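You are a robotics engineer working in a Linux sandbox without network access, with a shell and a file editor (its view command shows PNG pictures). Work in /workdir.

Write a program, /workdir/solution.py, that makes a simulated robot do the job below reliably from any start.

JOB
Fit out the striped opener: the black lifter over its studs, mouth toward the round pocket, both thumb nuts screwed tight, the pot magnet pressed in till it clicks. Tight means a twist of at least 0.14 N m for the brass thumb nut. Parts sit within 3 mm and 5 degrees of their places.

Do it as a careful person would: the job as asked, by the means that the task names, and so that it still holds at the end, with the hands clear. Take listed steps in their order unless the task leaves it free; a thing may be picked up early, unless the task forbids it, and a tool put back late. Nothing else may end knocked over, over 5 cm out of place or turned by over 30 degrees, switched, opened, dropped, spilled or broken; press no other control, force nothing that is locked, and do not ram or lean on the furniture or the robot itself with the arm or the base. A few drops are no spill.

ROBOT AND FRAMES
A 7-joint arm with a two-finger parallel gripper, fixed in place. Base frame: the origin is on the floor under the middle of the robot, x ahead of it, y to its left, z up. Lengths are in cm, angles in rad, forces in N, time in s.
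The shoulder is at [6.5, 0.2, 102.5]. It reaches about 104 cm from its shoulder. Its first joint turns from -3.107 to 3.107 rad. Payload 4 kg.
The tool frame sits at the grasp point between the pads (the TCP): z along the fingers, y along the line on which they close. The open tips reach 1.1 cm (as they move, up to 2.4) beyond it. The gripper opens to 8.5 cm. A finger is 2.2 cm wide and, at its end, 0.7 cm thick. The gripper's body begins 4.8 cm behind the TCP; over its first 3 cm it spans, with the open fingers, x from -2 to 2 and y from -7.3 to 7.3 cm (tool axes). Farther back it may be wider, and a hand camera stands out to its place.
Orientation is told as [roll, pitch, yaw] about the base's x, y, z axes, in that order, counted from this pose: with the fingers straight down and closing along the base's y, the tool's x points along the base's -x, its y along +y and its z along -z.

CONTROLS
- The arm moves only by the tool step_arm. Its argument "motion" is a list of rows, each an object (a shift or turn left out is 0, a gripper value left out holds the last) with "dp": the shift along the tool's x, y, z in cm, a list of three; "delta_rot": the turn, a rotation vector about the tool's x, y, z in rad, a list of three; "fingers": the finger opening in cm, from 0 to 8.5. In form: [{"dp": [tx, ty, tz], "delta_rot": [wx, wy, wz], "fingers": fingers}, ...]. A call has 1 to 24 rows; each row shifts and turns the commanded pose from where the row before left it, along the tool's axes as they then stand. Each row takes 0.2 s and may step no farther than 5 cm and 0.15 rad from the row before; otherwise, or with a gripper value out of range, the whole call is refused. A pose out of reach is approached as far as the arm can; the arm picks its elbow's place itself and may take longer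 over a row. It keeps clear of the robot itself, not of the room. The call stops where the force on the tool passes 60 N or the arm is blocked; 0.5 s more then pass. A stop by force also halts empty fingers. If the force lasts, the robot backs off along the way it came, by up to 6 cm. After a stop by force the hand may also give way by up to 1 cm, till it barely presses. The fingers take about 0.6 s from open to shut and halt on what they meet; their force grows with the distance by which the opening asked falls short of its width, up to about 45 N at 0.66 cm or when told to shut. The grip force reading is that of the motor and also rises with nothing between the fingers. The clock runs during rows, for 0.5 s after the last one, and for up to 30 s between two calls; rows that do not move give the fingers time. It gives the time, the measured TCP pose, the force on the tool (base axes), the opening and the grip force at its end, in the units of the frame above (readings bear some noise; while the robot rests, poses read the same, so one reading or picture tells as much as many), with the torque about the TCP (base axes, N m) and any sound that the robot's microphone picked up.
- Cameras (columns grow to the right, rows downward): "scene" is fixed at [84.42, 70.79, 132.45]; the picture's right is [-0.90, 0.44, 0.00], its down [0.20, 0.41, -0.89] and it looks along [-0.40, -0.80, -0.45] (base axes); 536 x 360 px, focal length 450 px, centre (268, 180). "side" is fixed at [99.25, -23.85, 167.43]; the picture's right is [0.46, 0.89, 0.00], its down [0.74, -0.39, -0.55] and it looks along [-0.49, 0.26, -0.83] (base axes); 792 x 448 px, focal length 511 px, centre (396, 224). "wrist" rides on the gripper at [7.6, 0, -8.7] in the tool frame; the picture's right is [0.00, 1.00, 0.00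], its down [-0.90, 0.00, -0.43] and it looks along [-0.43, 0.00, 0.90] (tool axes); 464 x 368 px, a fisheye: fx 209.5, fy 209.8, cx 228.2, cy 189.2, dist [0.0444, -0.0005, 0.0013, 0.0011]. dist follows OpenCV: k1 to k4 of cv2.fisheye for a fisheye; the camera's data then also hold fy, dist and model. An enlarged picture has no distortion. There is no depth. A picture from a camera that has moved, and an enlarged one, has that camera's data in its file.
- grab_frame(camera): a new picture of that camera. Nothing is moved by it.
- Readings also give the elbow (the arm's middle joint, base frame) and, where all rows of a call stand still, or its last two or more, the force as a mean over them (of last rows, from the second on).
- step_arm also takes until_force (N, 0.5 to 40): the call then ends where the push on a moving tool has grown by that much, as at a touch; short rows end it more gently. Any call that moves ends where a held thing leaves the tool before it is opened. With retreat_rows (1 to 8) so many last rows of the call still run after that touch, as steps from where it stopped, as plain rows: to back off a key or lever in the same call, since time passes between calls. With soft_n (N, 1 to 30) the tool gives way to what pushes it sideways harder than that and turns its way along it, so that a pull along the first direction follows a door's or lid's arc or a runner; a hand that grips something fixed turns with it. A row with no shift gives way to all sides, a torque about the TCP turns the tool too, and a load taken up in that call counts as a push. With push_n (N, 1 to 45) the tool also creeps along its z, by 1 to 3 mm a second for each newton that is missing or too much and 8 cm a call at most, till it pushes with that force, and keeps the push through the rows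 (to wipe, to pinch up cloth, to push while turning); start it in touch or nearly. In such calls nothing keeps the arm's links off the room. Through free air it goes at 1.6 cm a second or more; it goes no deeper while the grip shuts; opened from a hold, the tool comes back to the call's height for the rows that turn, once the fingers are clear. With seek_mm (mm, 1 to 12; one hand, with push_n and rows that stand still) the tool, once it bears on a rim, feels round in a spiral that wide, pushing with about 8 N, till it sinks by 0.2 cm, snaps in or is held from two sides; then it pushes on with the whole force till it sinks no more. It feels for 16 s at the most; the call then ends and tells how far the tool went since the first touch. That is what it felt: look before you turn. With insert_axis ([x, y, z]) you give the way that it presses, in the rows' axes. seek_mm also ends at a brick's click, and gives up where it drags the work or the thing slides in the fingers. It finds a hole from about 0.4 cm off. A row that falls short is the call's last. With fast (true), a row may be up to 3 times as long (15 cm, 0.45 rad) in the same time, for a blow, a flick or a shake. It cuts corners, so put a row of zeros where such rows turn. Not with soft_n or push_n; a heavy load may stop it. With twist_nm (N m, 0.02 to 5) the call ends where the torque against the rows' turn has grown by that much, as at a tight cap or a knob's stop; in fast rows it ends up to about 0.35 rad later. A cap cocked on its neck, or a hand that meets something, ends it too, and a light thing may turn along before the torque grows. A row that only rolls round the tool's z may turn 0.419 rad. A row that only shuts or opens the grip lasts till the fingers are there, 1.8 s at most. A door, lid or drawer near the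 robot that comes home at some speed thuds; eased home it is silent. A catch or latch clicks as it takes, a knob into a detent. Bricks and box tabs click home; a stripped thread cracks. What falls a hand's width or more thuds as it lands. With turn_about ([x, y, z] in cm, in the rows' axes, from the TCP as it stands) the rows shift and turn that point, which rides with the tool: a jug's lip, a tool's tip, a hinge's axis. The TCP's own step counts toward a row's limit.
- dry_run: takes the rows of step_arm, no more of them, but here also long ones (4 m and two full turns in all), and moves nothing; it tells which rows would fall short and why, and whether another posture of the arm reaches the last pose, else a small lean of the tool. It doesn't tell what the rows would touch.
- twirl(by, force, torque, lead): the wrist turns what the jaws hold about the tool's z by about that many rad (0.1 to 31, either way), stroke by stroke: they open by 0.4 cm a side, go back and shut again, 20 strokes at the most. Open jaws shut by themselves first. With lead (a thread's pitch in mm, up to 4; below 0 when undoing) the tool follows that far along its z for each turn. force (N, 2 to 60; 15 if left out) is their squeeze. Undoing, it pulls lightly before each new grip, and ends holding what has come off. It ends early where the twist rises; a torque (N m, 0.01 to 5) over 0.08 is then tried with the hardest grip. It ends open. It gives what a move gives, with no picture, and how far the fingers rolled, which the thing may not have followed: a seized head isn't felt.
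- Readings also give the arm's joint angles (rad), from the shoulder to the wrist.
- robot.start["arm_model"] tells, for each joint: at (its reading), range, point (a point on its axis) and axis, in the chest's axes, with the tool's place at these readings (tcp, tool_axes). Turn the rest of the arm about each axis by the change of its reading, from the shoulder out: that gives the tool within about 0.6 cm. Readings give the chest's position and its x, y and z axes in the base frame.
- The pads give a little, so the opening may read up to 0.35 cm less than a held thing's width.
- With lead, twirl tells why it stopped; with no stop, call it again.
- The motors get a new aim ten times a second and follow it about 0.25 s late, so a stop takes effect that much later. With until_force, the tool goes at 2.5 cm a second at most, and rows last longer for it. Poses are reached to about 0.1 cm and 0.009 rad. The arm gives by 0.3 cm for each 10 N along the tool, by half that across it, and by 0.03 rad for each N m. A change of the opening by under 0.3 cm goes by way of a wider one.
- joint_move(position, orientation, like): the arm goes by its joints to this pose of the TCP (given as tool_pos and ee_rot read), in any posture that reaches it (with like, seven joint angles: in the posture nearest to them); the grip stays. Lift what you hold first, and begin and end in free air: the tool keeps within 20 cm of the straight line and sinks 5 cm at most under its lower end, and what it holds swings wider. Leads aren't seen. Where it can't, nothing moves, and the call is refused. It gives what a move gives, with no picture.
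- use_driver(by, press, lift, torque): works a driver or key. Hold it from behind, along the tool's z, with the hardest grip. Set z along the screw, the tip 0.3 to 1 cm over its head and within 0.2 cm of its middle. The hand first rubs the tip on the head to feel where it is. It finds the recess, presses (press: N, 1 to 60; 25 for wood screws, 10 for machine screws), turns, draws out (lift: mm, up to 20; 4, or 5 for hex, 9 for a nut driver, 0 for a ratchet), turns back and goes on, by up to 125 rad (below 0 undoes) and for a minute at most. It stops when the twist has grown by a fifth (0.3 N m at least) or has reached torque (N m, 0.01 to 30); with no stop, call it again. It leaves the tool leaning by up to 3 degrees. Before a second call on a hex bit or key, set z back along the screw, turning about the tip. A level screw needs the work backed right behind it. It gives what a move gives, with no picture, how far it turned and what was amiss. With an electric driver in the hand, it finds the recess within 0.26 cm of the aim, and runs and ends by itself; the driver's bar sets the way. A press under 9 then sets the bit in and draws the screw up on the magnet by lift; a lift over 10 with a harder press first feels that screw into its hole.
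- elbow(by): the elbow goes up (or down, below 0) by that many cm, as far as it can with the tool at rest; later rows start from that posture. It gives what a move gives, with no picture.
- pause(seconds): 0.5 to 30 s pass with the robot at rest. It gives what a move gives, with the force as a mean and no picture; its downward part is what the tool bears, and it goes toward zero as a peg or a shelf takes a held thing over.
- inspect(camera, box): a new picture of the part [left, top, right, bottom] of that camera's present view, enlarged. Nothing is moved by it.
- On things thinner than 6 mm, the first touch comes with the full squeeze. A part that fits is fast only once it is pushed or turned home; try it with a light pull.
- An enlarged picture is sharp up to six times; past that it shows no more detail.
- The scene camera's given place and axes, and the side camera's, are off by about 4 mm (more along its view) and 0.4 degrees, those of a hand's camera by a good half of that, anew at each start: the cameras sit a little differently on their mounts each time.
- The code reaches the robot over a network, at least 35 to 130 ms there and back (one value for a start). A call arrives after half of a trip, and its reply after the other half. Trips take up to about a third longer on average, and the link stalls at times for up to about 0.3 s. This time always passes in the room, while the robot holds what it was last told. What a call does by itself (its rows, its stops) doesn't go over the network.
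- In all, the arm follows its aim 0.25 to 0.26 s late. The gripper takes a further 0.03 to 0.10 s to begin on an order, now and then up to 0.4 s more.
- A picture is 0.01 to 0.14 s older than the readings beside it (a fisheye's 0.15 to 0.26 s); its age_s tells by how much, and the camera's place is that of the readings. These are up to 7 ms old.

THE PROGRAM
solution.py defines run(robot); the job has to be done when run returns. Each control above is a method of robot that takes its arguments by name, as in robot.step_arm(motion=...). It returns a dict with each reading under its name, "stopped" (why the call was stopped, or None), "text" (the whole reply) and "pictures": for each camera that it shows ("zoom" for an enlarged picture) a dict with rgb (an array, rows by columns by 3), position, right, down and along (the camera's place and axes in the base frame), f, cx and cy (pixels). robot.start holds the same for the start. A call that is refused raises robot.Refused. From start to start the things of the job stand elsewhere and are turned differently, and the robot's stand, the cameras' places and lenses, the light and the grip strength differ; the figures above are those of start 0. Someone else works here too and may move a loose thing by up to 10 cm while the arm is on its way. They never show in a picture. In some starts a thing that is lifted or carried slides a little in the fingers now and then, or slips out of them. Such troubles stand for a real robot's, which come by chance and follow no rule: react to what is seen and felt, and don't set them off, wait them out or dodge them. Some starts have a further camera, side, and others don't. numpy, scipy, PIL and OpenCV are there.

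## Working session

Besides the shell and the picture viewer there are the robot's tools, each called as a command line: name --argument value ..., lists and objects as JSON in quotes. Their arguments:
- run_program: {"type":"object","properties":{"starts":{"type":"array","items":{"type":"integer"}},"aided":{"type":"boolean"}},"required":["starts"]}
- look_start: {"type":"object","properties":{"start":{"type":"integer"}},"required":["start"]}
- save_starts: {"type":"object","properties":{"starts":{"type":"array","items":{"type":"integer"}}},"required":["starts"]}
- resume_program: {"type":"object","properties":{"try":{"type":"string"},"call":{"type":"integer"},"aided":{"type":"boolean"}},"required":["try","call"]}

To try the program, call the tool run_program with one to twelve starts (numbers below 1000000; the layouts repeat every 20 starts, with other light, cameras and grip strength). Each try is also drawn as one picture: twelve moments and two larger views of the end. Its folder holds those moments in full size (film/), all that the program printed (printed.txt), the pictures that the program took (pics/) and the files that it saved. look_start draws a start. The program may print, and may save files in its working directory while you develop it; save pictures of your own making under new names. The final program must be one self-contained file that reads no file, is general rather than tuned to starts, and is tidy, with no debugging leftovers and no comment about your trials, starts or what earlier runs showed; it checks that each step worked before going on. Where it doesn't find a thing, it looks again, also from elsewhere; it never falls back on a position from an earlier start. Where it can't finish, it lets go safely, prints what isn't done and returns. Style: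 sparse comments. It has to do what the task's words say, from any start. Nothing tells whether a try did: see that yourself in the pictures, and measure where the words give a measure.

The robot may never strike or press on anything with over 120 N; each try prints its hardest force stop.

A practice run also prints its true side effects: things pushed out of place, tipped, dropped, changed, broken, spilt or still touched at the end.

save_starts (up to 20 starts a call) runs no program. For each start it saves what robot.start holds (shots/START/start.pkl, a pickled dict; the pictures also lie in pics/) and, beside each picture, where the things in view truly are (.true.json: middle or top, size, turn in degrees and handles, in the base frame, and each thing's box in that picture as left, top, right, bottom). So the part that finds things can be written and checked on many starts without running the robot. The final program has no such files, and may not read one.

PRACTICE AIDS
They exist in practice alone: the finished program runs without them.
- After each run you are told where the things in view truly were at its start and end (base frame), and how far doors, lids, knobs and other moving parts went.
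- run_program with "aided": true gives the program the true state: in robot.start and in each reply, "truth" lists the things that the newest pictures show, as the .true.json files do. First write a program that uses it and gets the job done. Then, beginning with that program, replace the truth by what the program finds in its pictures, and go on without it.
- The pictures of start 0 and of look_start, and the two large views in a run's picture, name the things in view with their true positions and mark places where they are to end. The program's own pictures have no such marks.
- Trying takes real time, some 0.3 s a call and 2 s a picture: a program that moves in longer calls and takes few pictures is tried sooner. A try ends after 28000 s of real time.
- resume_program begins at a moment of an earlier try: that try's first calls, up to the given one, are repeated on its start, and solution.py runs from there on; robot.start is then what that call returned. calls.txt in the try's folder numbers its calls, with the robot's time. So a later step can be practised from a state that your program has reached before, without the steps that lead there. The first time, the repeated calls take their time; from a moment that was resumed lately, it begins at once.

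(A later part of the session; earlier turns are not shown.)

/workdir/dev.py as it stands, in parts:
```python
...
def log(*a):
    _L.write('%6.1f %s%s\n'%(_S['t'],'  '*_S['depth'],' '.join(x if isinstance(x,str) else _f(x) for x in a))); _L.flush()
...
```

run_program --starts '[22,23,24,25,26,27,28,30,31,32]' --aided true

```text
start 22: the program ran to its end; ended at 964 s after 476 calls; force stops 0; side effects: none; picture: runs/016_start22/film.png
truly, at the start (base frame, cm): black lifter middle [45.9, -15.1, 84.1], turned -28.0 degrees; brass thumb nut middle [36.1, 33.1, 83.8], turned -95.0 degrees; brass thumb nut middle [40.6, 32.3, 83.8], turned 152.0 degrees; pot magnet middle [48.7, 33.7, 83.6], turned -159.0 degrees; striped opener middle [44.5, 13.5, 85.9], turned -90.0 degrees
truly, at the end (base frame, cm): black lifter middle [44.5, 9.0, 87.2], turned -90.0 degrees; brass thumb nut middle [49.4, 10.0, 87.3], turned 176.0 degrees; brass thumb nut middle [39.6, 10.0, 87.3], turned 57.0 degrees; pot magnet middle [48.7, 33.7, 83.6], turned -159.0 degrees; striped opener middle [44.5, 13.5, 85.8], turned -90.0 degrees; hand brush middle [68.2, -8.0, 86.9], turned -90.0 degrees; battery latch middle [72.5, 2.3, 92.1], turned to 0.0 degrees (shut 0.0, open 60.0); battery pack middle [72.5, 6.1, 93.5], turned -90.0 degrees; orbital sander middle [72.5, 10.7, 90.3], turned -90.0 degrees; sander switch middle [71.8, 18.7, 94.3], slid to 0.0 (shut 0.0, open 1.4); sander pad middle [72.5, 14.5, 83.7], turned to -0.0 degrees (shut 0.0, open 360.0); straight bit middle [65.8, 29.3, 83.4], turned -6.0 degrees
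truly, parts that move: battery latch turns from 0 (shut) to 60 (open) degrees: 0 at the start, 0 to 0 on the way, 0 at the end; sander switch slides from 0 (shut) to 14 (open) mm: 0 at the start, 0 to 0 on the way, 0 at the end; sander pad turns from 0 (shut) to 360 (open) degrees: -0 at the start, -0 to -0 on the way, -0 at the end; home key slides from 0 (shut) to 3 (open) mm: -0 at the start, -0 to -0 on the way, -0 at the end; router switch turns from 0 (shut) to 30 (open) degrees: -0 at the start, -0 to -0 on the way, -0 at the end; bit change key slides from 0 (shut) to 3 (open) mm: -0 at the start, -0 to -0 on the way, -0 at the end; jog forward key slides from 0 (shut) to 3 (open) mm: -0 at the start, -0 to -0 on the way, -0 at the end; bit height handwheel turns from 0 (shut) to 360 (open) degrees: -0 at the start, -0 to -0 on the way, -0 at the end
Could not yet screw the second thumb nut tight: something is in the way of the fingers.
Could not yet screw the second thumb nut tight: something is in the way of the fingers.
Could not yet screw the second thumb nut tight: something is in the way of the fingers.
Could not yet screw the second thumb nut tight: something is in the way of the fingers.
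Could not yet screw the second thumb nut tight: something is in the way of the fingers.
Could not yet screw the second thumb nut tight: something is in the way of the fingers.
Could not yet screw the second thumb nut tight: something is in the way of the fingers.
Could not yet screw the second thumb nut tight: something is in the way of the fingers.
Could not yet screw the second thumb nut tight: something is in the way of the fingers.
Could not yet screw the second thumb nut tight: something is in the way of the fingers.
Could not yet screw the second thumb nut tight: something is in the way of the fingers.
Could not yet screw the second thumb nut tight: something is in the way of the fingers.
Not done: screw the second thumb nut tight; press the magnet in.

start 23: the program ran to its end; ended at 1235 s after 559 calls; force stops 0; side effects: none; picture: runs/016_start23/film.png
truly, at the start (base frame, cm): black lifter middle [55.7, -22.5, 84.1], turned -152.0 degrees; brass thumb nut middle [44.3, 2.2, 83.8], turned -71.0 degrees; brass thumb nut middle [65.3, 30.6, 83.8], turned 60.0 degrees; pot magnet middle [52.7, 21.8, 83.6], turned -147.0 degrees; striped opener middle [54.5, 3.5, 85.9], turned -90.0 degrees; sander switch middle [81.8, 8.7, 94.3], slid to 0.0 (shut 0.0, open 1.4); straight bit middle [75.8, 19.3, 83.4], turned -6.0 degrees; battery pack middle [82.5, -3.9, 93.5], turned -90.0 degrees; orbital sander middle [82.5, 0.7, 90.3], turned -90.0 degrees
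truly, at the end (base frame, cm): black lifter middle [54.4, -0.9, 87.2], turned -90.0 degrees; brass thumb nut middle [59.4, -0.1, 87.3], turned -97.0 degrees; brass thumb nut middle [49.6, 0.0, 87.4], turned 52.0 degrees; pot magnet middle [52.7, 21.8, 83.6], turned -147.0 degrees; striped opener middle [54.5, 3.4, 85.8], turned -90.0 degrees; hand brush middle [78.2, -18.0, 86.9], turned -90.0 degrees; battery pack middle [82.5, -3.9, 93.5], turned -90.0 degrees; battery latch middle [82.5, -7.7, 92.1], turned to 0.0 degrees (shut 0.0, open 60.0); orbital sander middle [82.5, 0.7, 90.3], turned -90.0 degrees; sander switch middle [81.8, 8.7, 94.3], slid to 0.0 (shut 0.0, open 1.4); straight bit middle [75.8, 19.3, 83.4], turned -6.0 degrees; sander pad middle [82.5, 4.5, 83.7], turned to -0.0 degrees (shut 0.0, open 360.0)
truly, parts that move: sander switch slides from 0 (shut) to 14 (open) mm: 0 at the start, 0 to 0 on the way, 0 at the end; battery latch turns from 0 (shut) to 60 (open) degrees: 0 at the start, 0 to 0 on the way, 0 at the end; sander pad turns from 0 (shut) to 360 (open) degrees: -0 at the start, -0 to -0 on the way, -0 at the end; router switch turns from 0 (shut) to 30 (open) degrees: -0 at the start, -0 to -0 on the way, -0 at the end; home key slides from 0 (shut) to 3 (open) mm: -0 at the start, -0 to -0 on the way, -0 at the end; bit change key slides from 0 (shut) to 3 (open) mm: -0 at the start, -0 to -0 on the way, -0 at the end; jog forward key slides from 0 (shut) to 3 (open) mm: -0 at the start, -0 to -0 on the way, -0 at the end; bit height handwheel turns from 0 (shut) to 360 (open) degrees: -0 at the start, -0 to -0 on the way, -0 at the end
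Could not yet screw the first thumb nut tight: it slipped out.
Could not yet screw the first thumb nut tight: the grip missed.
Could not yet screw the second thumb nut tight: the grip missed.
Could not yet screw the second thumb nut tight: it slipped out.
Could not yet screw the second thumb nut tight: something is in the way of the fingers.
Could not yet screw the second thumb nut tight: something is in the way of the fingers.
Could not yet screw the second thumb nut tight: something is in the way of the fingers.
Could not yet screw the second thumb nut tight: something is in the way of the fingers.
Could not yet screw the second thumb nut tight: something is in the way of the fingers.
Could not yet screw the second thumb nut tight: something is in the way of the fingers.
Could not yet screw the second thumb nut tight: something is in the way of the fingers.
Could not yet screw the second thumb nut tight: something is in the way of the fingers.
Could not yet screw the second thumb nut tight: something is in the way of the fingers.
Could not yet screw the second thumb nut tight: something is in the way of the fingers.
Not done: screw the second thumb nut tight; press the magnet in.

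start 24: the program ran to its end; ended at 872 s after 436 calls; force stops 0; side effects: none; picture: runs/016_start24/film.png
truly, at the start (base frame, cm): black lifter middle [49.8, -14.0, 84.1], turned -46.0 degrees; brass thumb nut middle [46.0, 35.0, 83.8], turned 172.0 degrees; brass thumb nut middle [38.5, 22.5, 83.8], turned 126.0 degrees; pot magnet middle [40.4, 29.4, 83.6], turned 62.0 degrees; striped opener middle [49.5, 8.5, 85.9], turned -90.0 degrees; hand brush middle [73.2, -13.0, 86.9], turned -90.0 degrees
truly, at the end (base frame, cm): black lifter middle [49.4, 4.0, 87.3], turned -90.0 degrees; brass thumb nut middle [54.3, 4.9, 87.6], turned 106.0 degrees; brass thumb nut middle [44.5, 4.9, 87.4], turned 99.0 degrees; pot magnet middle [40.4, 29.4, 83.6], turned 62.0 degrees; striped opener middle [49.5, 8.4, 86.0], turned -90.0 degrees; hand brush middle [73.2, -13.0, 86.9], turned -90.0 degrees; battery latch middle [77.5, -2.7, 92.1], turned to 0.0 degrees (shut 0.0, open 60.0); battery pack middle [77.5, 1.1, 93.5], turned -90.0 degrees; orbital sander middle [77.5, 5.7, 90.3], turned -90.0 degrees; sander pad middle [77.5, 9.5, 83.7], turned to -0.0 degrees (shut 0.0, open 360.0); straight bit middle [70.8, 24.3, 83.4], turned -6.0 degrees
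truly, parts that move: battery latch turns from 0 (shut) to 60 (open) degrees: 0 at the start, 0 to 0 on the way, 0 at the end; sander pad turns from 0 (shut) to 360 (open) degrees: -0 at the start, -0 to -0 on the way, -0 at the end; router switch turns from 0 (shut) to 30 (open) degrees: -0 at the start, -0 to -0 on the way, -0 at the end; home key slides from 0 (shut) to 3 (open) mm: -0 at the start, -0 to -0 on the way, -0 at the end; sander switch slides from 0 (shut) to 14 (open) mm: 0 at the start, 0 to 0 on the way, 0 at the end; bit change key slides from 0 (shut) to 3 (open) mm: -0 at the start, -0 to -0 on the way, -0 at the end; jog forward key slides from 0 (shut) to 3 (open) mm: -0 at the start, -0 to -0 on the way, -0 at the end; bit height handwheel turns from 0 (shut) to 360 (open) degrees: -0 at the start, -0 to -0 on the way, -0 at the end
Could not yet screw the second thumb nut tight: something is in the way of the fingers.
Could not yet screw the second thumb nut tight: something is in the way of the fingers.
Could not yet screw the second thumb nut tight: something is in the way of the fingers.
Could not yet screw the second thumb nut tight: something is in the way of the fingers.
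Could not yet screw the second thumb nut tight: something is in the way of the fingers.
Could not yet screw the second thumb nut tight: something is in the way of the fingers.
Could not yet screw the second thumb nut tight: something is in the way of the fingers.
Could not yet screw the second thumb nut tight: something is in the way of the fingers.
Could not yet screw the second thumb nut tight: something is in the way of the fingers.
Could not yet screw the second thumb nut tight: something is in the way of the fingers.
Could not yet screw the second thumb nut tight: something is in the way of the fingers.
Could not yet screw the second thumb nut tight: something is in the way of the fingers.
Not done: screw the second thumb nut tight; press the magnet in.

start 25: the program ran to its end; ended at 886 s after 440 calls; force stops 0; side effects: none; picture: runs/016_start25/film.png
truly, at the start (base frame, cm): black lifter middle [49.7, -17.6, 84.1], turned 87.0 degrees; brass thumb nut middle [55.4, 34.8, 83.8], turned -74.0 degrees; brass thumb nut middle [39.4, 8.2, 83.8], turned -153.0 degrees; pot magnet middle [47.2, 22.1, 83.6], turned -96.0 degrees; striped opener middle [49.5, 3.5, 85.9], turned -90.0 degrees; sander switch middle [76.8, 8.7, 94.3], slid to 0.0 (shut 0.0, open 1.4); battery pack middle [77.5, -3.9, 93.5], turned -90.0 degrees; straight bit middle [70.8, 19.3, 83.4], turned -6.0 degrees; orbital sander middle [77.5, 0.7, 90.3], turned -90.0 degrees; battery latch middle [77.5, -7.7, 92.1], turned to 0.0 degrees (shut 0.0, open 60.0); sander pad middle [77.5, 4.5, 83.7], turned to -0.0 degrees (shut 0.0, open 360.0); router switch middle [82.0, 20.0, 88.7], turned to -0.0 degrees (shut 0.0, open 30.0)
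truly, at the end (base frame, cm): black lifter middle [49.3, -1.0, 87.3], turned -90.0 degrees; brass thumb nut middle [54.3, -0.1, 87.5], turned -130.0 degrees; brass thumb nut middle [44.5, 0.0, 87.4], turned -174.0 degrees; pot magnet middle [47.2, 22.1, 83.6], turned -96.0 degrees; striped opener middle [49.5, 3.4, 86.0], turned -90.0 degrees; hand brush middle [73.2, -18.0, 86.9], turned -90.0 degrees; battery latch middle [77.5, -7.7, 92.1], turned to 0.0 degrees (shut 0.0, open 60.0); battery pack middle [77.5, -3.9, 93.5], turned -90.0 degrees; orbital sander middle [77.5, 0.7, 90.3], turned -90.0 degrees; sander switch middle [76.8, 8.7, 94.3], slid to 0.0 (shut 0.0, open 1.4); straight bit middle [70.8, 19.3, 83.4], turned -6.0 degrees; sander fan middle [77.5, 4.5, 84.5], turned to 0.0 degrees (shut 0.0, open 360.0); sander pad middle [77.5, 4.5, 83.7], turned to -0.0 degrees (shut 0.0, open 360.0)
truly, parts that move: sander switch slides from 0 (shut) to 14 (open) mm: 0 at the start, 0 to 0 on the way, 0 at the end; battery latch turns from 0 (shut) to 60 (open) degrees: 0 at the start, 0 to 0 on the way, 0 at the end; sander pad turns from 0 (shut) to 360 (open) degrees: -0 at the start, -0 to -0 on the way, -0 at the end; router switch turns from 0 (shut) to 30 (open) degrees: -0 at the start, -0 to -0 on the way, -0 at the end; home key slides from 0 (shut) to 3 (open) mm: -0 at the start, -0 to -0 on the way, -0 at the end; bit change key slides from 0 (shut) to 3 (open) mm: -0 at the start, -0 to -0 on the way, -0 at the end; jog forward key slides from 0 (shut) to 3 (open) mm: -0 at the start, -0 to -0 on the way, -0 at the end; bit height handwheel turns from 0 (shut) to 360 (open) degrees: -0 at the start, -0 to -0 on the way, -0 at the end
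Could not yet screw the second thumb nut tight: something is in the way of the fingers.
Could not yet screw the second thumb nut tight: something is in the way of the fingers.
Could not yet screw the second thumb nut tight: something is in the way of the fingers.
Could not yet screw the second thumb nut tight: something is in the way of the fingers.
Could not yet screw the second thumb nut tight: something is in the way of the fingers.
Could not yet screw the second thumb nut tight: something is in the way of the fingers.
Could not yet screw the second thumb nut tight: something is in the way of the fingers.
Could not yet screw the second thumb nut tight: something is in the way of the fingers.
Could not yet screw the second thumb nut tight: something is in the way of the fingers.
Could not yet screw the second thumb nut tight: something is in the way of the fingers.
Could not yet screw the second thumb nut tight: something is in the way of the fingers.
Could not yet screw the second thumb nut tight: something is in the way of the fingers.
Not done: screw the second thumb nut tight; press the magnet in.

start 26: the program ran to its end; ended at 770 s after 274 calls; force stops 0; side effects: none; picture: runs/016_start26/film.png
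truly, at the start (base frame, cm): black lifter middle [58.6, -12.5, 84.1], turned 75.0 degrees; brass thumb nut middle [61.2, 42.8, 83.8], turned -134.0 degrees; brass thumb nut middle [49.2, 8.5, 83.8], turned -111.0 degrees; pot magnet middle [58.0, 32.4, 83.6], turned 86.0 degrees; striped opener middle [59.5, 8.5, 85.9], turned -90.0 degrees
truly, at the end (base frame, cm): black lifter middle [59.4, 4.0, 87.2], turned -90.0 degrees; brass thumb nut middle [64.4, 4.9, 87.3], turned 173.0 degrees; brass thumb nut middle [54.6, 5.0, 87.3], turned -130.0 degrees; pot magnet middle [59.4, -2.0, 85.9], turned 54.0 degrees; striped opener middle [59.5, 8.5, 85.8], turned -90.0 degrees; battery latch middle [87.5, -2.7, 92.1], turned to 0.0 degrees (shut 0.0, open 60.0); battery pack middle [87.5, 1.1, 93.5], turned -90.0 degrees; hand brush middle [83.2, -13.0, 86.9], turned -90.0 degrees; orbital sander middle [87.5, 5.7, 90.3], turned -90.0 degrees; sander switch middle [86.8, 13.7, 94.3], slid to 0.0 (shut 0.0, open 1.4); sander pad middle [87.5, 9.5, 83.7], turned to -0.0 degrees (shut 0.0, open 360.0); straight bit middle [80.8, 24.3, 83.4], turned -6.0 degrees; home key middle [92.2, -12.9, 87.1], slid to -0.0 (shut 0.0, open 0.3); bit change key middle [92.2, -18.1, 87.1], slid to -0.0 (shut 0.0, open 0.3); jog forward key middle [96.0, -15.5, 87.1], slid to -0.0 (shut 0.0, open 0.3); jog down key middle [96.0, -18.9, 87.1], slid to -0.0 (shut 0.0, open 0.3)
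truly, parts that move: sander switch slides from 0 (shut) to 14 (open) mm: 0 at the start, 0 to 0 on the way, 0 at the end; battery latch turns from 0 (shut) to 60 (open) degrees: 0 at the start, 0 to 0 on the way, 0 at the end; sander pad turns from 0 (shut) to 360 (open) degrees: -0 at the start, -0 to -0 on the way, -0 at the end; router switch turns from 0 (shut) to 30 (open) degrees: -0 at the start, -0 to -0 on the way, -0 at the end; home key slides from 0 (shut) to 3 (open) mm: -0 at the start, -0 to -0 on the way, -0 at the end; bit change key slides from 0 (shut) to 3 (open) mm: -0 at the start, -0 to -0 on the way, -0 at the end; jog forward key slides from 0 (shut) to 3 (open) mm: -0 at the start, -0 to -0 on the way, -0 at the end; bit height handwheel turns from 0 (shut) to 360 (open) degrees: -0 at the start, -0 to -0 on the way, -0 at the end
The opener is fitted out.

start 27: the program ran to its end; ended at 1164 s after 480 calls; force stops 0; side effects: none; picture: runs/016_start27/film.png
truly, at the start (base frame, cm): black lifter middle [58.5, -11.1, 84.1], turned 110.0 degrees; brass thumb nut middle [44.3, 13.5, 83.8], turned -43.0 degrees; brass thumb nut middle [45.5, 31.3, 83.8], turned -91.0 degrees; pot magnet middle [57.0, 38.6, 83.6], turned 21.0 degrees; striped opener middle [54.5, 13.5, 85.9], turned -90.0 degrees
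truly, at the end (base frame, cm): black lifter middle [54.4, 9.0, 87.2], turned -90.0 degrees; brass thumb nut middle [49.6, 10.0, 87.3], turned -56.0 degrees; brass thumb nut middle [59.4, 9.9, 87.3], turned 153.0 degrees; pot magnet middle [54.4, 3.0, 85.9], turned -8.0 degrees; striped opener middle [54.5, 13.5, 85.8], turned -90.0 degrees; battery latch middle [82.5, 2.3, 92.1], turned to 0.0 degrees (shut 0.0, open 60.0); battery pack middle [82.5, 6.1, 93.5], turned -90.0 degrees; hand brush middle [78.2, -8.0, 86.9], turned -90.0 degrees; orbital sander middle [82.5, 10.7, 90.3], turned -90.0 degrees; sander switch middle [81.8, 18.7, 94.3], slid to 0.0 (shut 0.0, open 1.4); sander pad middle [82.5, 14.5, 83.7], turned to -0.0 degrees (shut 0.0, open 360.0); straight bit middle [75.8, 29.3, 83.4], turned -6.0 degrees; home key middle [87.2, -7.9, 87.1], slid to -0.0 (shut 0.0, open 0.3); bit change key middle [87.2, -13.1, 87.1], slid to -0.0 (shut 0.0, open 0.3); jog forward key middle [91.0, -10.5, 87.1], slid to -0.0 (shut 0.0, open 0.3); jog down key middle [91.0, -13.9, 87.1], slid to -0.0 (shut 0.0, open 0.3)
truly, parts that move: battery latch turns from 0 (shut) to 60 (open) degrees: 0 at the start, 0 to 0 on the way, 0 at the end; sander switch slides from 0 (shut) to 14 (open) mm: 0 at the start, 0 to 0 on the way, 0 at the end; sander pad turns from 0 (shut) to 360 (open) degrees: -0 at the start, -0 to -0 on the way, -0 at the end; home key slides from 0 (shut) to 3 (open) mm: -0 at the start, -0 to -0 on the way, -0 at the end; router switch turns from 0 (shut) to 30 (open) degrees: -0 at the start, -0 to -0 on the way, -0 at the end; bit change key slides from 0 (shut) to 3 (open) mm: -0 at the start, -0 to -0 on the way, -0 at the end; jog forward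 key slides from 0 (shut) to 3 (open) mm: -0 at the start, -0 to -0 on the way, -0 at the end; bit height handwheel turns from 0 (shut) to 360 (open) degrees: -0 at the start, -0 to -0 on the way, -0 at the end
Could not yet put the lifter over the studs: it does not lie flat over the studs.
Could not yet press the magnet in: something is in the way of the fingers.
Could not yet press the magnet in: something is in the way of the fingers.
Could not yet press the magnet in: something is in the way of the fingers.
Could not yet press the magnet in: it has moved.
Could not yet press the magnet in: something is in the way of the fingers.
Could not yet press the magnet in: something is in the way of the fingers.
Could not yet press the magnet in: something is in the way of the fingers.
The opener is fitted out.

start 28: the program ran to its end; ended at 774 s after 278 calls; force stops 0; side effects: none; picture: runs/016_start28/film.png
truly, at the start (base frame, cm): black lifter middle [51.5, -19.7, 84.1], turned 165.0 degrees; brass thumb nut middle [46.1, 34.7, 83.8], turned -125.0 degrees; brass thumb nut middle [45.2, 25.1, 83.8], turned 137.0 degrees; pot magnet middle [51.4, 29.8, 83.6], turned 70.0 degrees
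truly, at the end (base frame, cm): black lifter middle [49.4, -0.9, 87.2], turned -90.0 degrees; brass thumb nut middle [54.4, 0.0, 87.3], turned 172.0 degrees; brass thumb nut middle [44.6, 0.0, 87.3], turned 81.0 degrees; pot magnet middle [49.5, -7.0, 85.9], turned 32.0 degrees; striped opener middle [49.5, 3.5, 85.8], turned -90.0 degrees; battery latch middle [77.5, -7.7, 92.1], turned to 0.0 degrees (shut 0.0, open 60.0); battery pack middle [77.5, -3.9, 93.5], turned -90.0 degrees; hand brush middle [73.2, -18.0, 86.9], turned -90.0 degrees; orbital sander middle [77.5, 0.7, 90.3], turned -90.0 degrees; sander switch middle [76.8, 8.7, 94.3], slid to 0.0 (shut 0.0, open 1.4); sander pad middle [77.5, 4.5, 83.7], turned to -0.0 degrees (shut 0.0, open 360.0); straight bit middle [70.8, 19.3, 83.4], turned -6.0 degrees; router switch middle [82.0, 20.0, 88.7], turned to -0.0 degrees (shut 0.0, open 30.0); usb lead middle [92.9, -2.7, 95.9]; charger lead middle [93.4, -1.1, 97.2]
truly, parts that move: sander switch slides from 0 (shut) to 14 (open) mm: 0 at the start, 0 to 0 on the way, 0 at the end; battery latch turns from 0 (shut) to 60 (open) degrees: 0 at the start, 0 to 0 on the way, 0 at the end; sander pad turns from 0 (shut) to 360 (open) degrees: -0 at the start, -0 to -0 on the way, -0 at the end; router switch turns from 0 (shut) to 30 (open) degrees: -0 at the start, -0 to -0 on the way, -0 at the end; home key slides from 0 (shut) to 3 (open) mm: -0 at the start, -0 to -0 on the way, -0 at the end; bit change key slides from 0 (shut) to 3 (open) mm: -0 at the start, -0 to -0 on the way, -0 at the end; jog forward key slides from 0 (shut) to 3 (open) mm: -0 at the start, -0 to -0 on the way, -0 at the end; bit height handwheel turns from 0 (shut) to 360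 (open) degrees: -0 at the start, -0 to -0 on the way, -0 at the end
The opener is fitted out.

start 30: the program ran to its end; ended at 884 s after 430 calls; force stops 0; side effects: none; picture: runs/016_start30/film.png
truly, at the start (base frame, cm): black lifter middle [57.2, -14.5, 84.1], turned 118.0 degrees; brass thumb nut middle [37.8, 9.9, 83.8], turned -152.0 degrees; brass thumb nut middle [57.2, 37.1, 83.8], turned 99.0 degrees; pot magnet middle [48.3, 26.4, 83.6], turned 120.0 degrees; striped opener middle [49.5, 8.5, 85.9], turned -90.0 degrees
truly, at the end (base frame, cm): black lifter middle [49.3, 4.0, 87.3], turned -90.0 degrees; brass thumb nut middle [44.5, 5.0, 87.4], turned -177.0 degrees; brass thumb nut middle [54.3, 4.9, 87.6], turned 51.0 degrees; pot magnet middle [48.3, 26.4, 83.6], turned 120.0 degrees; striped opener middle [49.5, 8.4, 86.0], turned -90.0 degrees; hand brush middle [73.2, -13.0, 86.9], turned -90.0 degrees; battery latch middle [77.5, -2.7, 92.1], turned to 0.0 degrees (shut 0.0, open 60.0); battery pack middle [77.5, 1.1, 93.5], turned -90.0 degrees; orbital sander middle [77.5, 5.7, 90.3], turned -90.0 degrees; sander switch middle [76.8, 13.7, 94.3], slid to 0.0 (shut 0.0, open 1.4); sander pad middle [77.5, 9.5, 83.7], turned to -0.0 degrees (shut 0.0, open 360.0); straight bit middle [70.8, 24.3, 83.4], turned -6.0 degrees
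truly, parts that move: sander switch slides from 0 (shut) to 14 (open) mm: 0 at the start, 0 to 0 on the way, 0 at the end; battery latch turns from 0 (shut) to 60 (open) degrees: 0 at the start, 0 to 0 on the way, 0 at the end; sander pad turns from 0 (shut) to 360 (open) degrees: -0 at the start, -0 to -0 on the way, -0 at the end; router switch turns from 0 (shut) to 30 (open) degrees: -0 at the start, -0 to -0 on the way, -0 at the end; home key slides from 0 (shut) to 3 (open) mm: -0 at the start, -0 to -0 on the way, -0 at the end; bit change key slides from 0 (shut) to 3 (open) mm: -0 at the start, -0 to -0 on the way, -0 at the end; jog forward key slides from 0 (shut) to 3 (open) mm: -0 at the start, -0 to -0 on the way, -0 at the end; bit height handwheel turns from 0 (shut) to 360 (open) degrees: -0 at the start, -0 to -0 on the way, -0 at the end
Could not yet screw the second thumb nut tight: something is in the way of the fingers.
Could not yet screw the second thumb nut tight: something is in the way of the fingers.
Could not yet screw the second thumb nut tight: something is in the way of the fingers.
Could not yet screw the second thumb nut tight: something is in the way of the fingers.
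Could not yet screw the second thumb nut tight: something is in the way of the fingers.
Could not yet screw the second thumb nut tight: something is in the way of the fingers.
Could not yet screw the second thumb nut tight: something is in the way of the fingers.
Could not yet screw the second thumb nut tight: something is in the way of the fingers.
Could not yet screw the second thumb nut tight: something is in the way of the fingers.
Could not yet screw the second thumb nut tight: something is in the way of the fingers.
Could not yet screw the second thumb nut tight: something is in the way of the fingers.
Could not yet screw the second thumb nut tight: something is in the way of the fingers.
Not done: screw the second thumb nut tight; press the magnet in.

start 31: the program ran to its end; ended at 798 s after 288 calls; force stops 0; side effects: none; picture: runs/016_start31/film.png
truly, at the start (base frame, cm): black lifter middle [57.1, -14.7, 84.1], turned -54.0 degrees; brass thumb nut middle [56.9, 39.1, 83.8], turned 176.0 degrees; brass thumb nut middle [65.3, 30.6, 83.8], turned -151.0 degrees; pot magnet middle [47.7, 13.3, 83.6], turned -36.0 degrees; striped opener middle [59.5, 8.5, 85.9], turned -90.0 degrees
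truly, at the end (base frame, cm): black lifter middle [59.4, 4.0, 87.2], turned -90.0 degrees; brass thumb nut middle [54.6, 5.0, 87.3], turned 129.0 degrees; brass thumb nut middle [64.4, 4.9, 87.3], turned 156.0 degrees; pot magnet middle [59.4, -2.0, 85.9], turned -58.0 degrees; striped opener middle [59.5, 8.5, 85.8], turned -90.0 degrees; battery pack middle [87.5, 1.1, 93.5], turned -90.0 degrees; hand brush middle [83.2, -13.0, 86.9], turned -90.0 degrees; orbital sander middle [87.5, 5.7, 90.3], turned -90.0 degrees; sander switch middle [86.8, 13.7, 94.3], slid to 0.0 (shut 0.0, open 1.4); sander pad middle [87.5, 9.5, 83.7], turned to -0.0 degrees (shut 0.0, open 360.0); straight bit middle [80.8, 24.3, 83.4], turned -6.0 degrees; home key middle [92.2, -12.9, 87.1], slid to -0.0 (shut 0.0, open 0.3); bit change key middle [92.2, -18.1, 87.1], slid to -0.0 (shut 0.0, open 0.3); jog forward key middle [96.0, -15.5, 87.1], slid to -0.0 (shut 0.0, open 0.3); jog left key middle [99.2, -12.1, 87.1], slid to -0.0 (shut 0.0, open 0.3); router switch middle [92.0, 25.0, 88.7], turned to -0.0 degrees (shut 0.0, open 30.0)
truly, parts that move: sander switch slides from 0 (shut) to 14 (open) mm: 0 at the start, 0 to 0 on the way, 0 at the end; battery latch turns from 0 (shut) to 60 (open) degrees: 0 at the start, 0 to 0 on the way, 0 at the end; sander pad turns from 0 (shut) to 360 (open) degrees: -0 at the start, -0 to -0 on the way, -0 at the end; router switch turns from 0 (shut) to 30 (open) degrees: -0 at the start, -0 to -0 on the way, -0 at the end; home key slides from 0 (shut) to 3 (open) mm: -0 at the start, -0 to -0 on the way, -0 at the end; bit change key slides from 0 (shut) to 3 (open) mm: -0 at the start, -0 to -0 on the way, -0 at the end; jog forward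 key slides from 0 (shut) to 3 (open) mm: -0 at the start, -0 to -0 on the way, -0 at the end; bit height handwheel turns from 0 (shut) to 360 (open) degrees: -0 at the start, -0 to -0 on the way, -0 at the end
The opener is fitted out.

start 32: the program ran to its end; ended at 927 s after 449 calls; force stops 0; side effects: none; picture: runs/016_start32/film.png
truly, at the start (base frame, cm): black lifter middle [45.8, -8.6, 84.1], turned 142.0 degrees; brass thumb nut middle [52.5, 33.6, 83.8], turned 159.0 degrees; brass thumb nut middle [42.4, 10.8, 83.8], turned -172.0 degrees; pot magnet middle [54.5, 43.9, 83.6], turned -51.0 degrees; striped opener middle [54.5, 13.5, 85.9], turned -90.0 degrees; sander switch middle [81.8, 18.7, 94.3], slid to 0.0 (shut 0.0, open 1.4); battery pack middle [82.5, 6.1, 93.5], turned -90.0 degrees; orbital sander middle [82.5, 10.7, 90.3], turned -90.0 degrees; battery latch middle [82.5, 2.3, 92.1], turned to 0.0 degrees (shut 0.0, open 60.0); straight bit middle [75.8, 29.3, 83.4], turned -6.0 degrees; sander pad middle [82.5, 14.5, 83.7], turned to -0.0 degrees (shut 0.0, open 360.0); hand brush middle [78.2, -8.0, 86.9], turned -90.0 degrees; router switch middle [87.0, 30.0, 88.7], turned to -0.0 degrees (shut 0.0, open 30.0)
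truly, at the end (base frame, cm): black lifter middle [54.5, 9.0, 87.2], turned -90.0 degrees; brass thumb nut middle [59.4, 10.0, 87.3], turned 111.0 degrees; brass thumb nut middle [49.6, 9.9, 87.3], turned 173.0 degrees; pot magnet middle [54.5, 43.9, 83.6], turned -51.0 degrees; striped opener middle [54.5, 13.5, 85.8], turned -90.0 degrees; hand brush middle [78.2, -8.0, 86.9], turned -90.0 degrees; battery latch middle [82.5, 2.3, 92.1], turned to 0.0 degrees (shut 0.0, open 60.0); battery pack middle [82.5, 6.1, 93.5], turned -90.0 degrees; orbital sander middle [82.5, 10.7, 90.3], turned -90.0 degrees; sander switch middle [81.8, 18.7, 94.3], slid to 0.0 (shut 0.0, open 1.4); sander pad middle [82.5, 14.5, 83.7], turned to -0.0 degrees (shut 0.0, open 360.0); straight bit middle [75.8, 29.3, 83.4], turned -6.0 degrees; home key middle [87.2, -7.9, 87.1], slid to -0.0 (shut 0.0, open 0.3)
truly, parts that move: sander switch slides from 0 (shut) to 14 (open) mm: 0 at the start, 0 to 0 on the way, 0 at the end; battery latch turns from 0 (shut) to 60 (open) degrees: 0 at the start, 0 to 0 on the way, 0 at the end; sander pad turns from 0 (shut) to 360 (open) degrees: -0 at the start, -0 to -0 on the way, -0 at the end; router switch turns from 0 (shut) to 30 (open) degrees: -0 at the start, -0 to -0 on the way, -0 at the end; home key slides from 0 (shut) to 3 (open) mm: -0 at the start, -0 to -0 on the way, -0 at the end; bit change key slides from 0 (shut) to 3 (open) mm: -0 at the start, -0 to -0 on the way, -0 at the end; jog forward key slides from 0 (shut) to 3 (open) mm: -0 at the start, -0 to -0 on the way, -0 at the end; bit height handwheel turns from 0 (shut) to 360 (open) degrees: -0 at the start, -0 to -0 on the way, -0 at the end
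Could not yet screw the second thumb nut tight: something is in the way of the fingers.
Could not yet screw the second thumb nut tight: something is in the way of the fingers.
Could not yet screw the second thumb nut tight: something is in the way of the fingers.
Could not yet screw the second thumb nut tight: something is in the way of the fingers.
Could not yet screw the second thumb nut tight: something is in the way of the fingers.
Could not yet screw the second thumb nut tight: something is in the way of the fingers.
Could not yet screw the second thumb nut tight: something is in the way of the fingers.
Could not yet screw the second thumb nut tight: something is in the way of the fingers.
Could not yet screw the second thumb nut tight: something is in the way of the fingers.
Could not yet screw the second thumb nut tight: something is in the way of the fingers.
Could not yet screw the second thumb nut tight: something is in the way of the fingers.
Could not yet screw the second thumb nut tight: something is in the way of the fingers.
Not done: screw the second thumb nut tight; press the magnet in.
```

```bash
cd /workdir; cat > lg.sh <<'E'
#!/bin/sh
# lg.sh run from_t to_t
awk -v a=$2 -v b=$3 '$1>=a && $1<=b' runs/$1/log.txt | sed -e 's/T \[\([^,]*\), \([^,]*\), \([^]]*\)\]/Tz \3/' -e 's/; the commanded pose.*//' -e 's/: the force on the tool changed by as much as was asked/ FORCE/' -e 's/: the torque grew by the amount asked/ TORQUE/' -e 's/stopped in row/S/' -e 's/  */ /g' -e 's/j \[[^]]*\]//' -e 's/, /,/g' | cut -c1-${4:-200}
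E
chmod +x lg.sh; grep -n 'run_down\|tighten' runs/016_start25/log.txt | head -12; t=$(grep '> run_down' runs/016_start25/log.txt | sed -n 2p | awk '{print $1}'); ./lg.sh 016_start25 $(python3 -c "print($t-8)") $(python3 -c "print($t+12)")
```

```text
142: 178.4   > run_down  [54.3, -0.04, 89.38] 0.620
154: 368.2   < run_down None
155: 368.2   > tighten  [54.3, -0.04, 89.38]
188: 405.1   < tighten True
260: 464.8   > run_down  [44.45, -0.05, 89.38] 0.620
279: 652.4   < run_down None
280: 652.4   > tighten  [44.45, -0.05, 89.38]
389: 774.8   < tighten False
399: 778.9   > run_down  [44.48, -0.09, 89.38] 0.187
424: 787.8   > run_down  [44.48, -0.18, 89.38] 0.215
449: 797.5   > run_down  [44.47, -0.17, 89.38] 0.168
474: 807.1   > run_down  [44.49, -0.16, 89.38] 0.199
 457.4 . [44.05,-0.02,90.09] [-0.004,0.001,-3.142] F [0.5,-0.3,-0.4] Tz -0.03 w 2.210  S 7 FORCE
 458.4 . [44.03,-0.0,90.09] [-0.007,-0.004,3.136] F [0.6,0.5,1.1] Tz 0.03 w 3.430  
 458.4 < insert None
 458.4 > inspect_seated thumb nut <[3.55,-4.91,1.23] y0.0 t0.0>
 460.9 . [44.41,0.0,93.32] [-0.001,0.002,-2.349] F [0.1,0.2,-0.2] Tz -0.01 w 8.480  
 460.9 pic V46 lifter[49.4,-1.0,87.2] y-90 t0 mb nut[54.4,-0.1,87.3] y-130 t0 mb nut[44.6,0.0,87.9] y-153 t0 magnet[47.2,22.1,83.6] y-96 t0
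 464.8 . [44.4,0.02,93.28] [0.002,-0.007,2.339] F [-0.2,-0.1,-0.2] Tz -0.03 w 8.480  
 464.8 pic V47 lifter[49.4,-1.0,87.2] y-90 t0 mb nut[54.4,-0.1,87.3] y-130 t0 mb nut[44.6,0.0,87.9] y-153 t0 magnet[47.2,22.1,83.6] y-96 t0
 464.8 < fit [V46,V47] opener_edges [<[49.37,3.49,86.11] y-90.2 t0.0>,m0.67/135]
 464.8 < best_fit [<[44.48,-0.03,88.03] y-91.1 t0.7>,0.919]
 464.8 < inspect_seated <[-0.02,0.03,0.69] y-1.0 t0.7>
 464.8 > run_down [44.45,-0.05,89.38] 0.620
 467.4 . [44.45,-0.06,92.08] [-0.004,-0.003,3.137] F [-0.2,-1.4,0.2] Tz 0.0 w 3.280  
 468.4 . [44.5,0.04,92.29] [-0.004,-0.002,3.135] F [-0.2,0.3,0.1] Tz -0.01 w 3.280  
 469.2 . [44.45,-0.07,92.17] [-0.004,-0.002,3.135] F [-0.5,0.5,0.0] Tz 0.0 w 3.230  
 470.6 . [44.49,-0.07,90.03] [-0.004,-0.002,3.135] F [0.4,-0.6,0.1] Tz -0.03 w 3.230  
 471.6 . [44.55,0.01,90.05] [-0.004,-0.002,3.135] F [0.4,-0.5,0.3] Tz 0.0 w 3.300  
 472.4 . [44.47,-0.08,90.04] [-0.004,-0.002,3.135] F [0.3,0.4,0.1] Tz -0.01 w 3.300  
```

```bash
cd /workdir; ./lg.sh 016_start25 443 458 | grep -v pic; echo ...; ./lg.sh 016_start25 473 690 | grep -v pic| awk 'NR<45' ; ./lg.sh 016_start25 770 788 | grep -v pic | cut -c1-150
```

```text
 443.8 . [38.91,8.23,85.98] [-0.004,0.0,-3.142] F [-0.3,0.0,0.2] Tz -0.02 w 2.210  
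 443.8 < fit [V42] nut_edges [<[39.36,8.22,83.95] y1.4 t0.0>,m0.65/81]
 443.8 > insert <[3.55,-4.91,1.85] y0.0 t0.0> 0.450
 446.7 . [41.98,0.12,92.32] [-0.004,0.0,-3.142] F [0.0,-0.5,-0.6] Tz -0.01 w 2.210  
 446.7 < fit [V43] site_edges [<[49.38,3.49,86.11] y-90.1 t0.0>,m0.75/94]
 446.7 < look_at_held 0.887 [0.42,0.05,2.03] pitch 0.002
 448.9 . [44.07,0.02,91.37] [-0.004,0.0,-3.142] F [0.9,-0.5,-0.5] Tz 0.0 w 2.210  
 448.9 < look_at_held 0.888 [0.46,0.0,2.03] pitch 0.004
 450.4 . [43.97,-0.02,90.67] [-0.004,0.0,-3.142] F [0.0,0.4,-0.6] Tz 0.0 w 2.210  
 451.1 . [44.04,-0.09,90.7] [-0.004,0.0,-3.142] F [-0.5,0.4,-0.1] Tz 0.01 w 2.210  
 451.9 . [44.07,-0.08,90.79] [-0.004,0.001,-3.142] F [-0.3,-0.1,-0.9] Tz 0.02 w 2.210  
 452.7 . [43.97,-0.11,90.77] [-0.004,0.001,-3.142] F [0.5,0.4,-0.8] Tz 0.01 w 2.210  
 453.5 . [43.98,-0.1,90.73] [-0.004,0.0,-3.142] F [0.1,0.2,-0.1] Tz 0.0 w 2.210  
 454.3 . [43.99,-0.1,90.63] [-0.004,0.0,-3.142] F [-1.0,-0.1,-0.1] Tz 0.01 w 2.210  
 455.1 . [44.02,-0.01,90.8] [-0.004,0.001,-3.142] F [-0.8,0.4,-0.6] Tz -0.01 w 2.210  
 457.4 . [44.05,-0.02,90.09] [-0.004,0.001,-3.142] F [0.5,-0.3,-0.4] Tz -0.03 w 2.210  S 7 FORCE
...
 520.9 . [44.59,-0.02,89.92] [0.009,0.002,-0.01] F [-0.6,-0.4,0.8] Tz -0.01 w 3.300  fingers rolled: 12.566 | strokes: 5
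 521.9 . [44.34,-0.13,89.78] [-0.002,0.0,-0.009] F [-0.5,0.1,-0.1] Tz 0.03 w 3.300  
 522.7 . [44.53,-0.09,89.82] [-0.003,-0.002,-0.009] F [0.6,-0.4,0.8] Tz 0.0 w 3.300  
 523.5 . [44.42,-0.03,89.81] [-0.003,-0.002,-0.009] F [1.3,-0.2,0.6] Tz -0.02 w 3.300  
 580.9 . [44.52,-0.04,89.71] [0.014,0.005,-0.014] F [0.0,-0.2,-1.0] Tz 0.02 w 3.300  fingers rolled: 12.566 | strokes: 5
 581.8 . [44.41,-0.08,89.6] [0.0,0.004,-0.014] F [-0.7,-0.5,0.2] Tz -0.01 w 3.300  
 638.6 . [44.58,-0.02,89.42] [0.011,0.011,-0.019] F [0.2,0.7,0.1] Tz -0.02 w 3.300  fingers rolled: 12.566 | strokes: 5
 639.6 . [44.4,-0.0,89.42] [-0.007,0.0,-0.019] F [-0.5,0.7,0.3] Tz 0.0 w 3.300  
 640.4 . [44.51,-0.08,89.54] [0.002,-0.004,-0.019] F [0.3,-0.5,-0.2] Tz 0.01 w 3.300  
 641.2 . [44.48,-0.1,89.43] [0.0,-0.004,-0.019] F [0.9,0.6,0.2] Tz -0.02 w 3.300  
 642.0 . [44.44,-0.08,89.52] [0.0,0.003,-0.019] F [-1.1,0.8,0.6] Tz -0.04 w 3.300  
 652.4 . [44.43,-0.03,89.54] [0.0,0.004,-0.101] F [0.1,-0.7,0.0] Tz 0.0 w 3.300  fingers rolled: 0.035 | strokes: 2 | stopped: the twist at the wrist rose to the torque asked for
 652.4 < run_down None
 652.4 > tighten [44.45,-0.05,89.38]
 655.3 . [44.38,-0.03,89.46] [0.004,0.002,-1.26] F [0.0,0.9,-0.7] Tz 0.08 w 3.300  out of reach,approached as far as the arm can: row 11 (row 11: joint 6,7 at its end (1 is at the shoulder); short by 
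 656.4 . [44.37,-0.05,89.47] [0.003,0.003,-1.258] F [0.3,0.7,0.0] Tz -0.04 w 3.300  
 657.5 . [44.36,-0.05,89.46] [0.003,0.003,-1.258] F [-0.4,-0.2,0.0] Tz 0.0 w 3.300  
 658.5 . [44.36,-0.05,89.46] [0.003,0.003,-1.258] F [-0.4,-0.4,0.0] Tz -0.01 w 3.300  
 659.6 . [44.36,-0.05,89.46] [0.003,0.003,-1.258] F [-0.3,-0.8,0.1] Tz -0.01 w 3.300  
 660.6 . [44.51,0.03,89.49] [0.005,0.004,-1.264] F [4.7,1.2,0.3] Tz -0.04 w 2.190  
 661.7 . [44.51,0.03,89.49] [0.005,0.004,-1.264] F [5.2,2.0,0.3] Tz -0.04 w 2.190  
 662.7 . [44.51,0.03,89.49] [0.005,0.004,-1.264] F [5.0,0.9,0.1] Tz -0.03 w 2.190  
 663.8 . [44.51,0.03,89.49] [0.005,0.004,-1.264] F [4.0,1.4,-0.3] Tz -0.02 w 2.190  
 664.9 . [44.51,0.02,89.49] [0.005,0.004,-1.264] F [5.5,1.8,1.0] Tz 0.0 w 2.190  
 671.5 . [44.38,-0.72,89.54] [0.122,0.04,-1.382] F [31.2,22.1,2.8] Tz -0.11 w 2.190  
 673.8 . [43.58,-1.32,89.45] [0.098,0.028,-1.405] F [32.4,12.4,0.0] Tz -0.23 w 3.930  
 674.6 . [43.58,-1.33,89.44] [0.101,0.028,-1.401] F [32.6,13.4,1.3] Tz -0.18 w 3.930  out of reach,approached as far as the arm can: row 1 (row 1: joint 6,7 at its end (1 is at the shoulder); short by
 675.7 . [43.58,-1.33,89.44] [0.101,0.03,-1.401] F [32.3,13.4,1.8] Tz -0.19 w 3.930  
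 676.7 . [43.58,-1.33,89.44] [0.101,0.03,-1.403] F [32.6,13.1,1.9] Tz -0.2 w 3.930  
 677.8 . [43.58,-1.34,89.44] [0.101,0.03,-1.403] F [32.0,11.5,2.1] Tz -0.2 w 3.930  
 678.9 . [43.58,-1.34,89.44] [0.101,0.03,-1.403] F [32.2,13.6,2.2] Tz -0.22 w 3.930  
 680.1 . [44.42,-1.23,89.64] [0.127,0.023,-1.391] F [32.0,13.8,2.6] Tz -0.27 w 2.200  
 681.2 . [44.42,-1.23,89.64] [0.125,0.025,-1.391] F [31.9,13.7,3.0] Tz -0.28 w 2.200  
 682.2 . [44.42,-1.23,89.64] [0.125,0.025,-1.393] F [31.1,13.6,3.9] Tz -0.3 w 2.200  
 683.3 . [44.42,-1.23,89.64] [0.125,0.025,-1.393] F [31.7,14.0,3.8] Tz -0.3 w 2.200  
 684.5 . [44.42,-1.23,89.64] [0.125,0.025,-1.393] F [31.6,13.5,3.6] Tz -0.31 w 2.200  
 686.8 . [41.25,-2.53,88.96] [0.075,0.035,-1.478] F [-0.3,-1.2,0.1] Tz -0.07 w 0.000  S 9: the held thing left the tool
 687.9 . [41.24,-2.52,88.96] [0.074,0.035,-1.478] F [0.3,0.5,0.5] Tz 0.0 w 3.260  
 688.7 . [41.17,-2.6,88.96] [0.075,0.035,-1.487] F [-0.1,0.3,0.0] Tz 0.0 w 3.260  out of reach,approached as far as the arm can: row 1 (row 1: joint 6,7 at its end (1 is at the shoulder); short by 0.5
 689.8 . [41.17,-2.61,88.94] [0.073,0.035,-1.487] F [-0.5,-0.9,0.2] Tz 0.0 w 3.260  
 770.7 . [40.54,-2.98,88.94] [0.085,0.042,-1.529] F [-0.3,0.5,0.1] Tz 0.02 w 3.280  
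 771.7 . [40.54,-2.98,88.94] [0.085,0.042,-1.529] F [-0.4,1.1,-1.0] Tz -0.05 w 3.280  
 772.8 . [40.54,-2.98,88.94] [0.085,0.042,-1.529] F [-0.1,0.0,0.3] Tz 0.02 w 3.280  
 773.8 . [40.48,-3.07,88.92] [0.086,0.042,-1.538] F [0.6,-0.2,0.2] Tz -0.01 w 0.000  
 774.8 . [40.48,-3.07,88.92] [0.086,0.042,-1.538] F [-0.5,-0.4,-0.3] Tz 0.0 w 3.290  
 774.8 < tighten False
 776.3 . [40.27,-3.05,91.86] [0.087,0.042,-1.529] F [0.0,-0.6,0.9] Tz 0.01 w 3.290  
 776.3 > inspect_seated thumb nut <[3.55,-4.91,1.23] y0.0 t0.0>
 777.8 . [40.18,-3.15,92.16] [0.086,0.042,-1.529] F [-0.1,0.1,-0.7] Tz 0.01 w 8.490  out of reach,approached as far as the arm can: row 2 (row 2: join
 778.9 . [40.12,-3.24,92.36] [0.087,0.042,-1.531] F [-0.1,0.3,-0.4] Tz 0.02 w 8.490  out of reach,approached as far as the arm can: row 2 (row 2: join
 778.9 < fit [V48,V49] opener_edges [<[49.4,3.45,86.11] y-90.1 t0.0>,m0.68/134]
 778.9 < best_fit [<[44.39,-0.09,87.53] y-96.1 t1.6>,0.927]
 778.9 < inspect_seated <[0.0,-0.09,0.19] y-6.0 t1.6>
 778.9 > run_down [44.48,-0.09,89.38] 0.187
 780.5 . [40.04,-3.26,92.36] [0.098,0.042,-1.537] F [0.6,-0.8,0.5] Tz 0.0 w 3.210  out of reach,approached as far as the arm can: row 1 (row 1: joint 
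 781.3 . [40.04,-3.26,92.36] [0.098,0.042,-1.537] F [0.4,0.3,0.1] Tz 0.01 w 3.210  out of reach,approached as far as the arm can: row 1 (row 1: joint 
 782.1 . [40.02,-3.33,92.27] [0.098,0.042,-1.546] F [0.2,0.1,-0.2] Tz 0.01 w 3.210  out of reach,approached as far as the arm can: row 1 (row 1: joint
 782.1 > fit_nut [44.48,-0.09,89.38] [3.55,-4.91,0.0]
 782.1 > locate thumb nut [44.48,-0.09,89.38]
 782.9 . [39.88,-3.33,92.26] [0.096,0.042,-1.555] F [0.9,0.4,-0.5] Tz 0.01 w 8.530  out of reach,approached as far as the arm can: row 1 (row 1: joint
 782.9 < overlook [[0.900,<[44.79,-0.19,86.96] y-90.1 t0.0>],[0.569,<[56.29,-0.62,85.29] y78.3 t90.0>]]
 782.9 > measure thumb nut <[44.79,-0.19,86.96] y-90.1 t0.0>
 785.9 . [39.82,-3.41,92.26] [0.096,0.042,-1.555] F [-0.7,-0.2,0.1] Tz 0.0 w 8.530  out of reach,approached as far as the arm can: row 1 (row 1: joint
 785.9 < best_fit [<[44.39,-0.07,87.55] y-94.4 t1.6>,0.928]
 785.9 < fit [V51,V52] nut_edges [<[44.38,-0.07,87.53] y-94.3 t0.0>,m0.91/156]
 785.9 < measure <[44.38,-0.07,87.53] y-94.3 t0.0>
 785.9 < locate <[44.38,-0.07,87.53] y-94.3 t0.0>
 785.9 > inspect_seated thumb nut <[3.55,-4.91,1.23] y0.0 t0.0>
 786.9 . [39.82,-3.41,92.27] [0.096,0.042,-1.555] F [-0.4,-0.2,-0.4] Tz 0.02 w 8.530  out of reach,approached as far as the arm can: row 1 (row 1: joi
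 787.8 . [39.77,-3.5,92.24] [0.101,0.049,-1.564] F [-0.6,0.5,0.9] Tz 0.02 w 8.530  out of reach,approached as far as the arm can: row 1 (row 1: joint 
 787.8 < fit [V53,V54] opener_edges [<[49.4,3.36,86.11] y-90.1 t0.0>,m0.72/146]
 787.8 < best_fit [<[44.39,-0.08,87.56] y-81.1 t1.8>,0.934]
 787.8 < inspect_seated <[-0.1,-0.1,0.21] y9.0 t1.8>
 787.8 > run_down [44.48,-0.18,89.38] 0.215
```

```bash
cd /workdir; f(){ grep -v '^ *[0-9.]* *\. ' runs/$1/log.txt | awk -v a=$2 -v b=$3 '$1>=a && $1<=b' | sed -e 's/  */ /g' -e 's/, /,/g' | grep -v overlook | grep -v '> locate\|< locate\|> measure\|< measure\|None$' | cut -c1-170; }; grep -n '> fit_' runs/016_start27/log.txt | awk '{print $2,$4}' | tr '\n' ';'; echo; f 016_start27 100 165 | sed -e 's/mb nut.*//' | grep -v 'pic V[0-9]* $'
```

```text
58.3 fit_lifter;124.0 fit_lifter;155.6 fit_nut;443.5 fit_nut;714.8 fit_magnet;760.7 fit_magnet;806.2 fit_magnet;833.8 fit_magnet;878.5 fit_magnet;927.6 fit_magnet;978.0 fit_magnet;> [54.33,;
 104.5 pic V15 lifter[54.1,7.2,90.3] y-90 t1 
 104.5 < fit [V15] site_edges [<[54.41,13.46,86.1] y-90.2 t0.0>,m0.55/227]
 104.5 pic V16 lifter[54.1,7.2,90.3] y-90 t1 
 104.5 < look_at_held 0.633 [-0.08,-0.09,1.92] pitch 0.013
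 106.9 pic V17 lifter[54.5,9.1,89.5] y-90 t1 
 106.9 < look_at_held 0.567 [-0.08,-0.1,1.92] pitch -0.008
 117.9 > inspect_seated lifter <[3.55,0.0,1.1] y0.0 t0.0>
 120.1 pic V18 lifter[54.5,9.0,87.2] y-90 t0 
 124.0 pic V19 lifter[54.5,9.0,87.2] y-90 t0 
 124.0 < fit [V18,V19] opener_edges [<[54.43,13.56,86.1] y-90.1 t0.0>,m0.53/421]
 124.0 < best_fit [<[54.44,9.9,87.38] y-90.2 t2.5>,0.519]
 124.0 < inspect_seated <[0.11,0.02,0.18] y-0.1 t2.5>
 124.0 > fit_lifter [54.42,10.01,87.2]
 127.0 pic V20 lifter[54.5,9.0,87.2] y-90 t0 
 127.0 pic V21 lifter[54.5,9.0,87.2] y-90 t0 
 132.9 pic V22 lifter[54.5,9.0,87.2] y-90 t0 
 132.9 < best_fit [<[54.41,9.96,87.17] y-89.9 t0.3>,0.556]
 137.2 pic V23 lifter[54.5,9.0,87.2] y-90 t0 
 142.7 pic V24 lifter[54.5,9.0,87.2] y-90 t0 
 142.7 < best_fit [<[54.43,9.96,87.23] y-89.9 t0.0>,0.543]
 142.7 < fit [V21,V22,V23,V24] lifter_edges [<[54.43,9.96,87.23] y-89.9 t0.0>,m0.54/530]
 142.7 > inspect_seated lifter <[3.55,0.0,1.1] y0.0 t0.0>
 151.7 pic V25 lifter[54.5,9.0,87.2] y-90 t0 
 155.6 pic V26 lifter[54.5,9.0,87.2] y-90 t0 
 155.6 < fit [V25,V26] opener_edges [<[54.41,13.56,86.1] y-90.1 t0.0>,m0.72/421]
 155.6 < best_fit [<[54.42,9.91,87.28] y-90.1 t1.0>,0.559]
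 155.6 < inspect_seated <[0.1,0.02,0.08] y0.0 t1.0>
 155.6 > fit_nut None [3.55,4.91,0.0]
 158.2 pic V27 lifter[54.5,9.0,87.2] y-90 t0 
 162.4 pic V28 lifter[54.5,9.0,87.2] y-90 t0 
```

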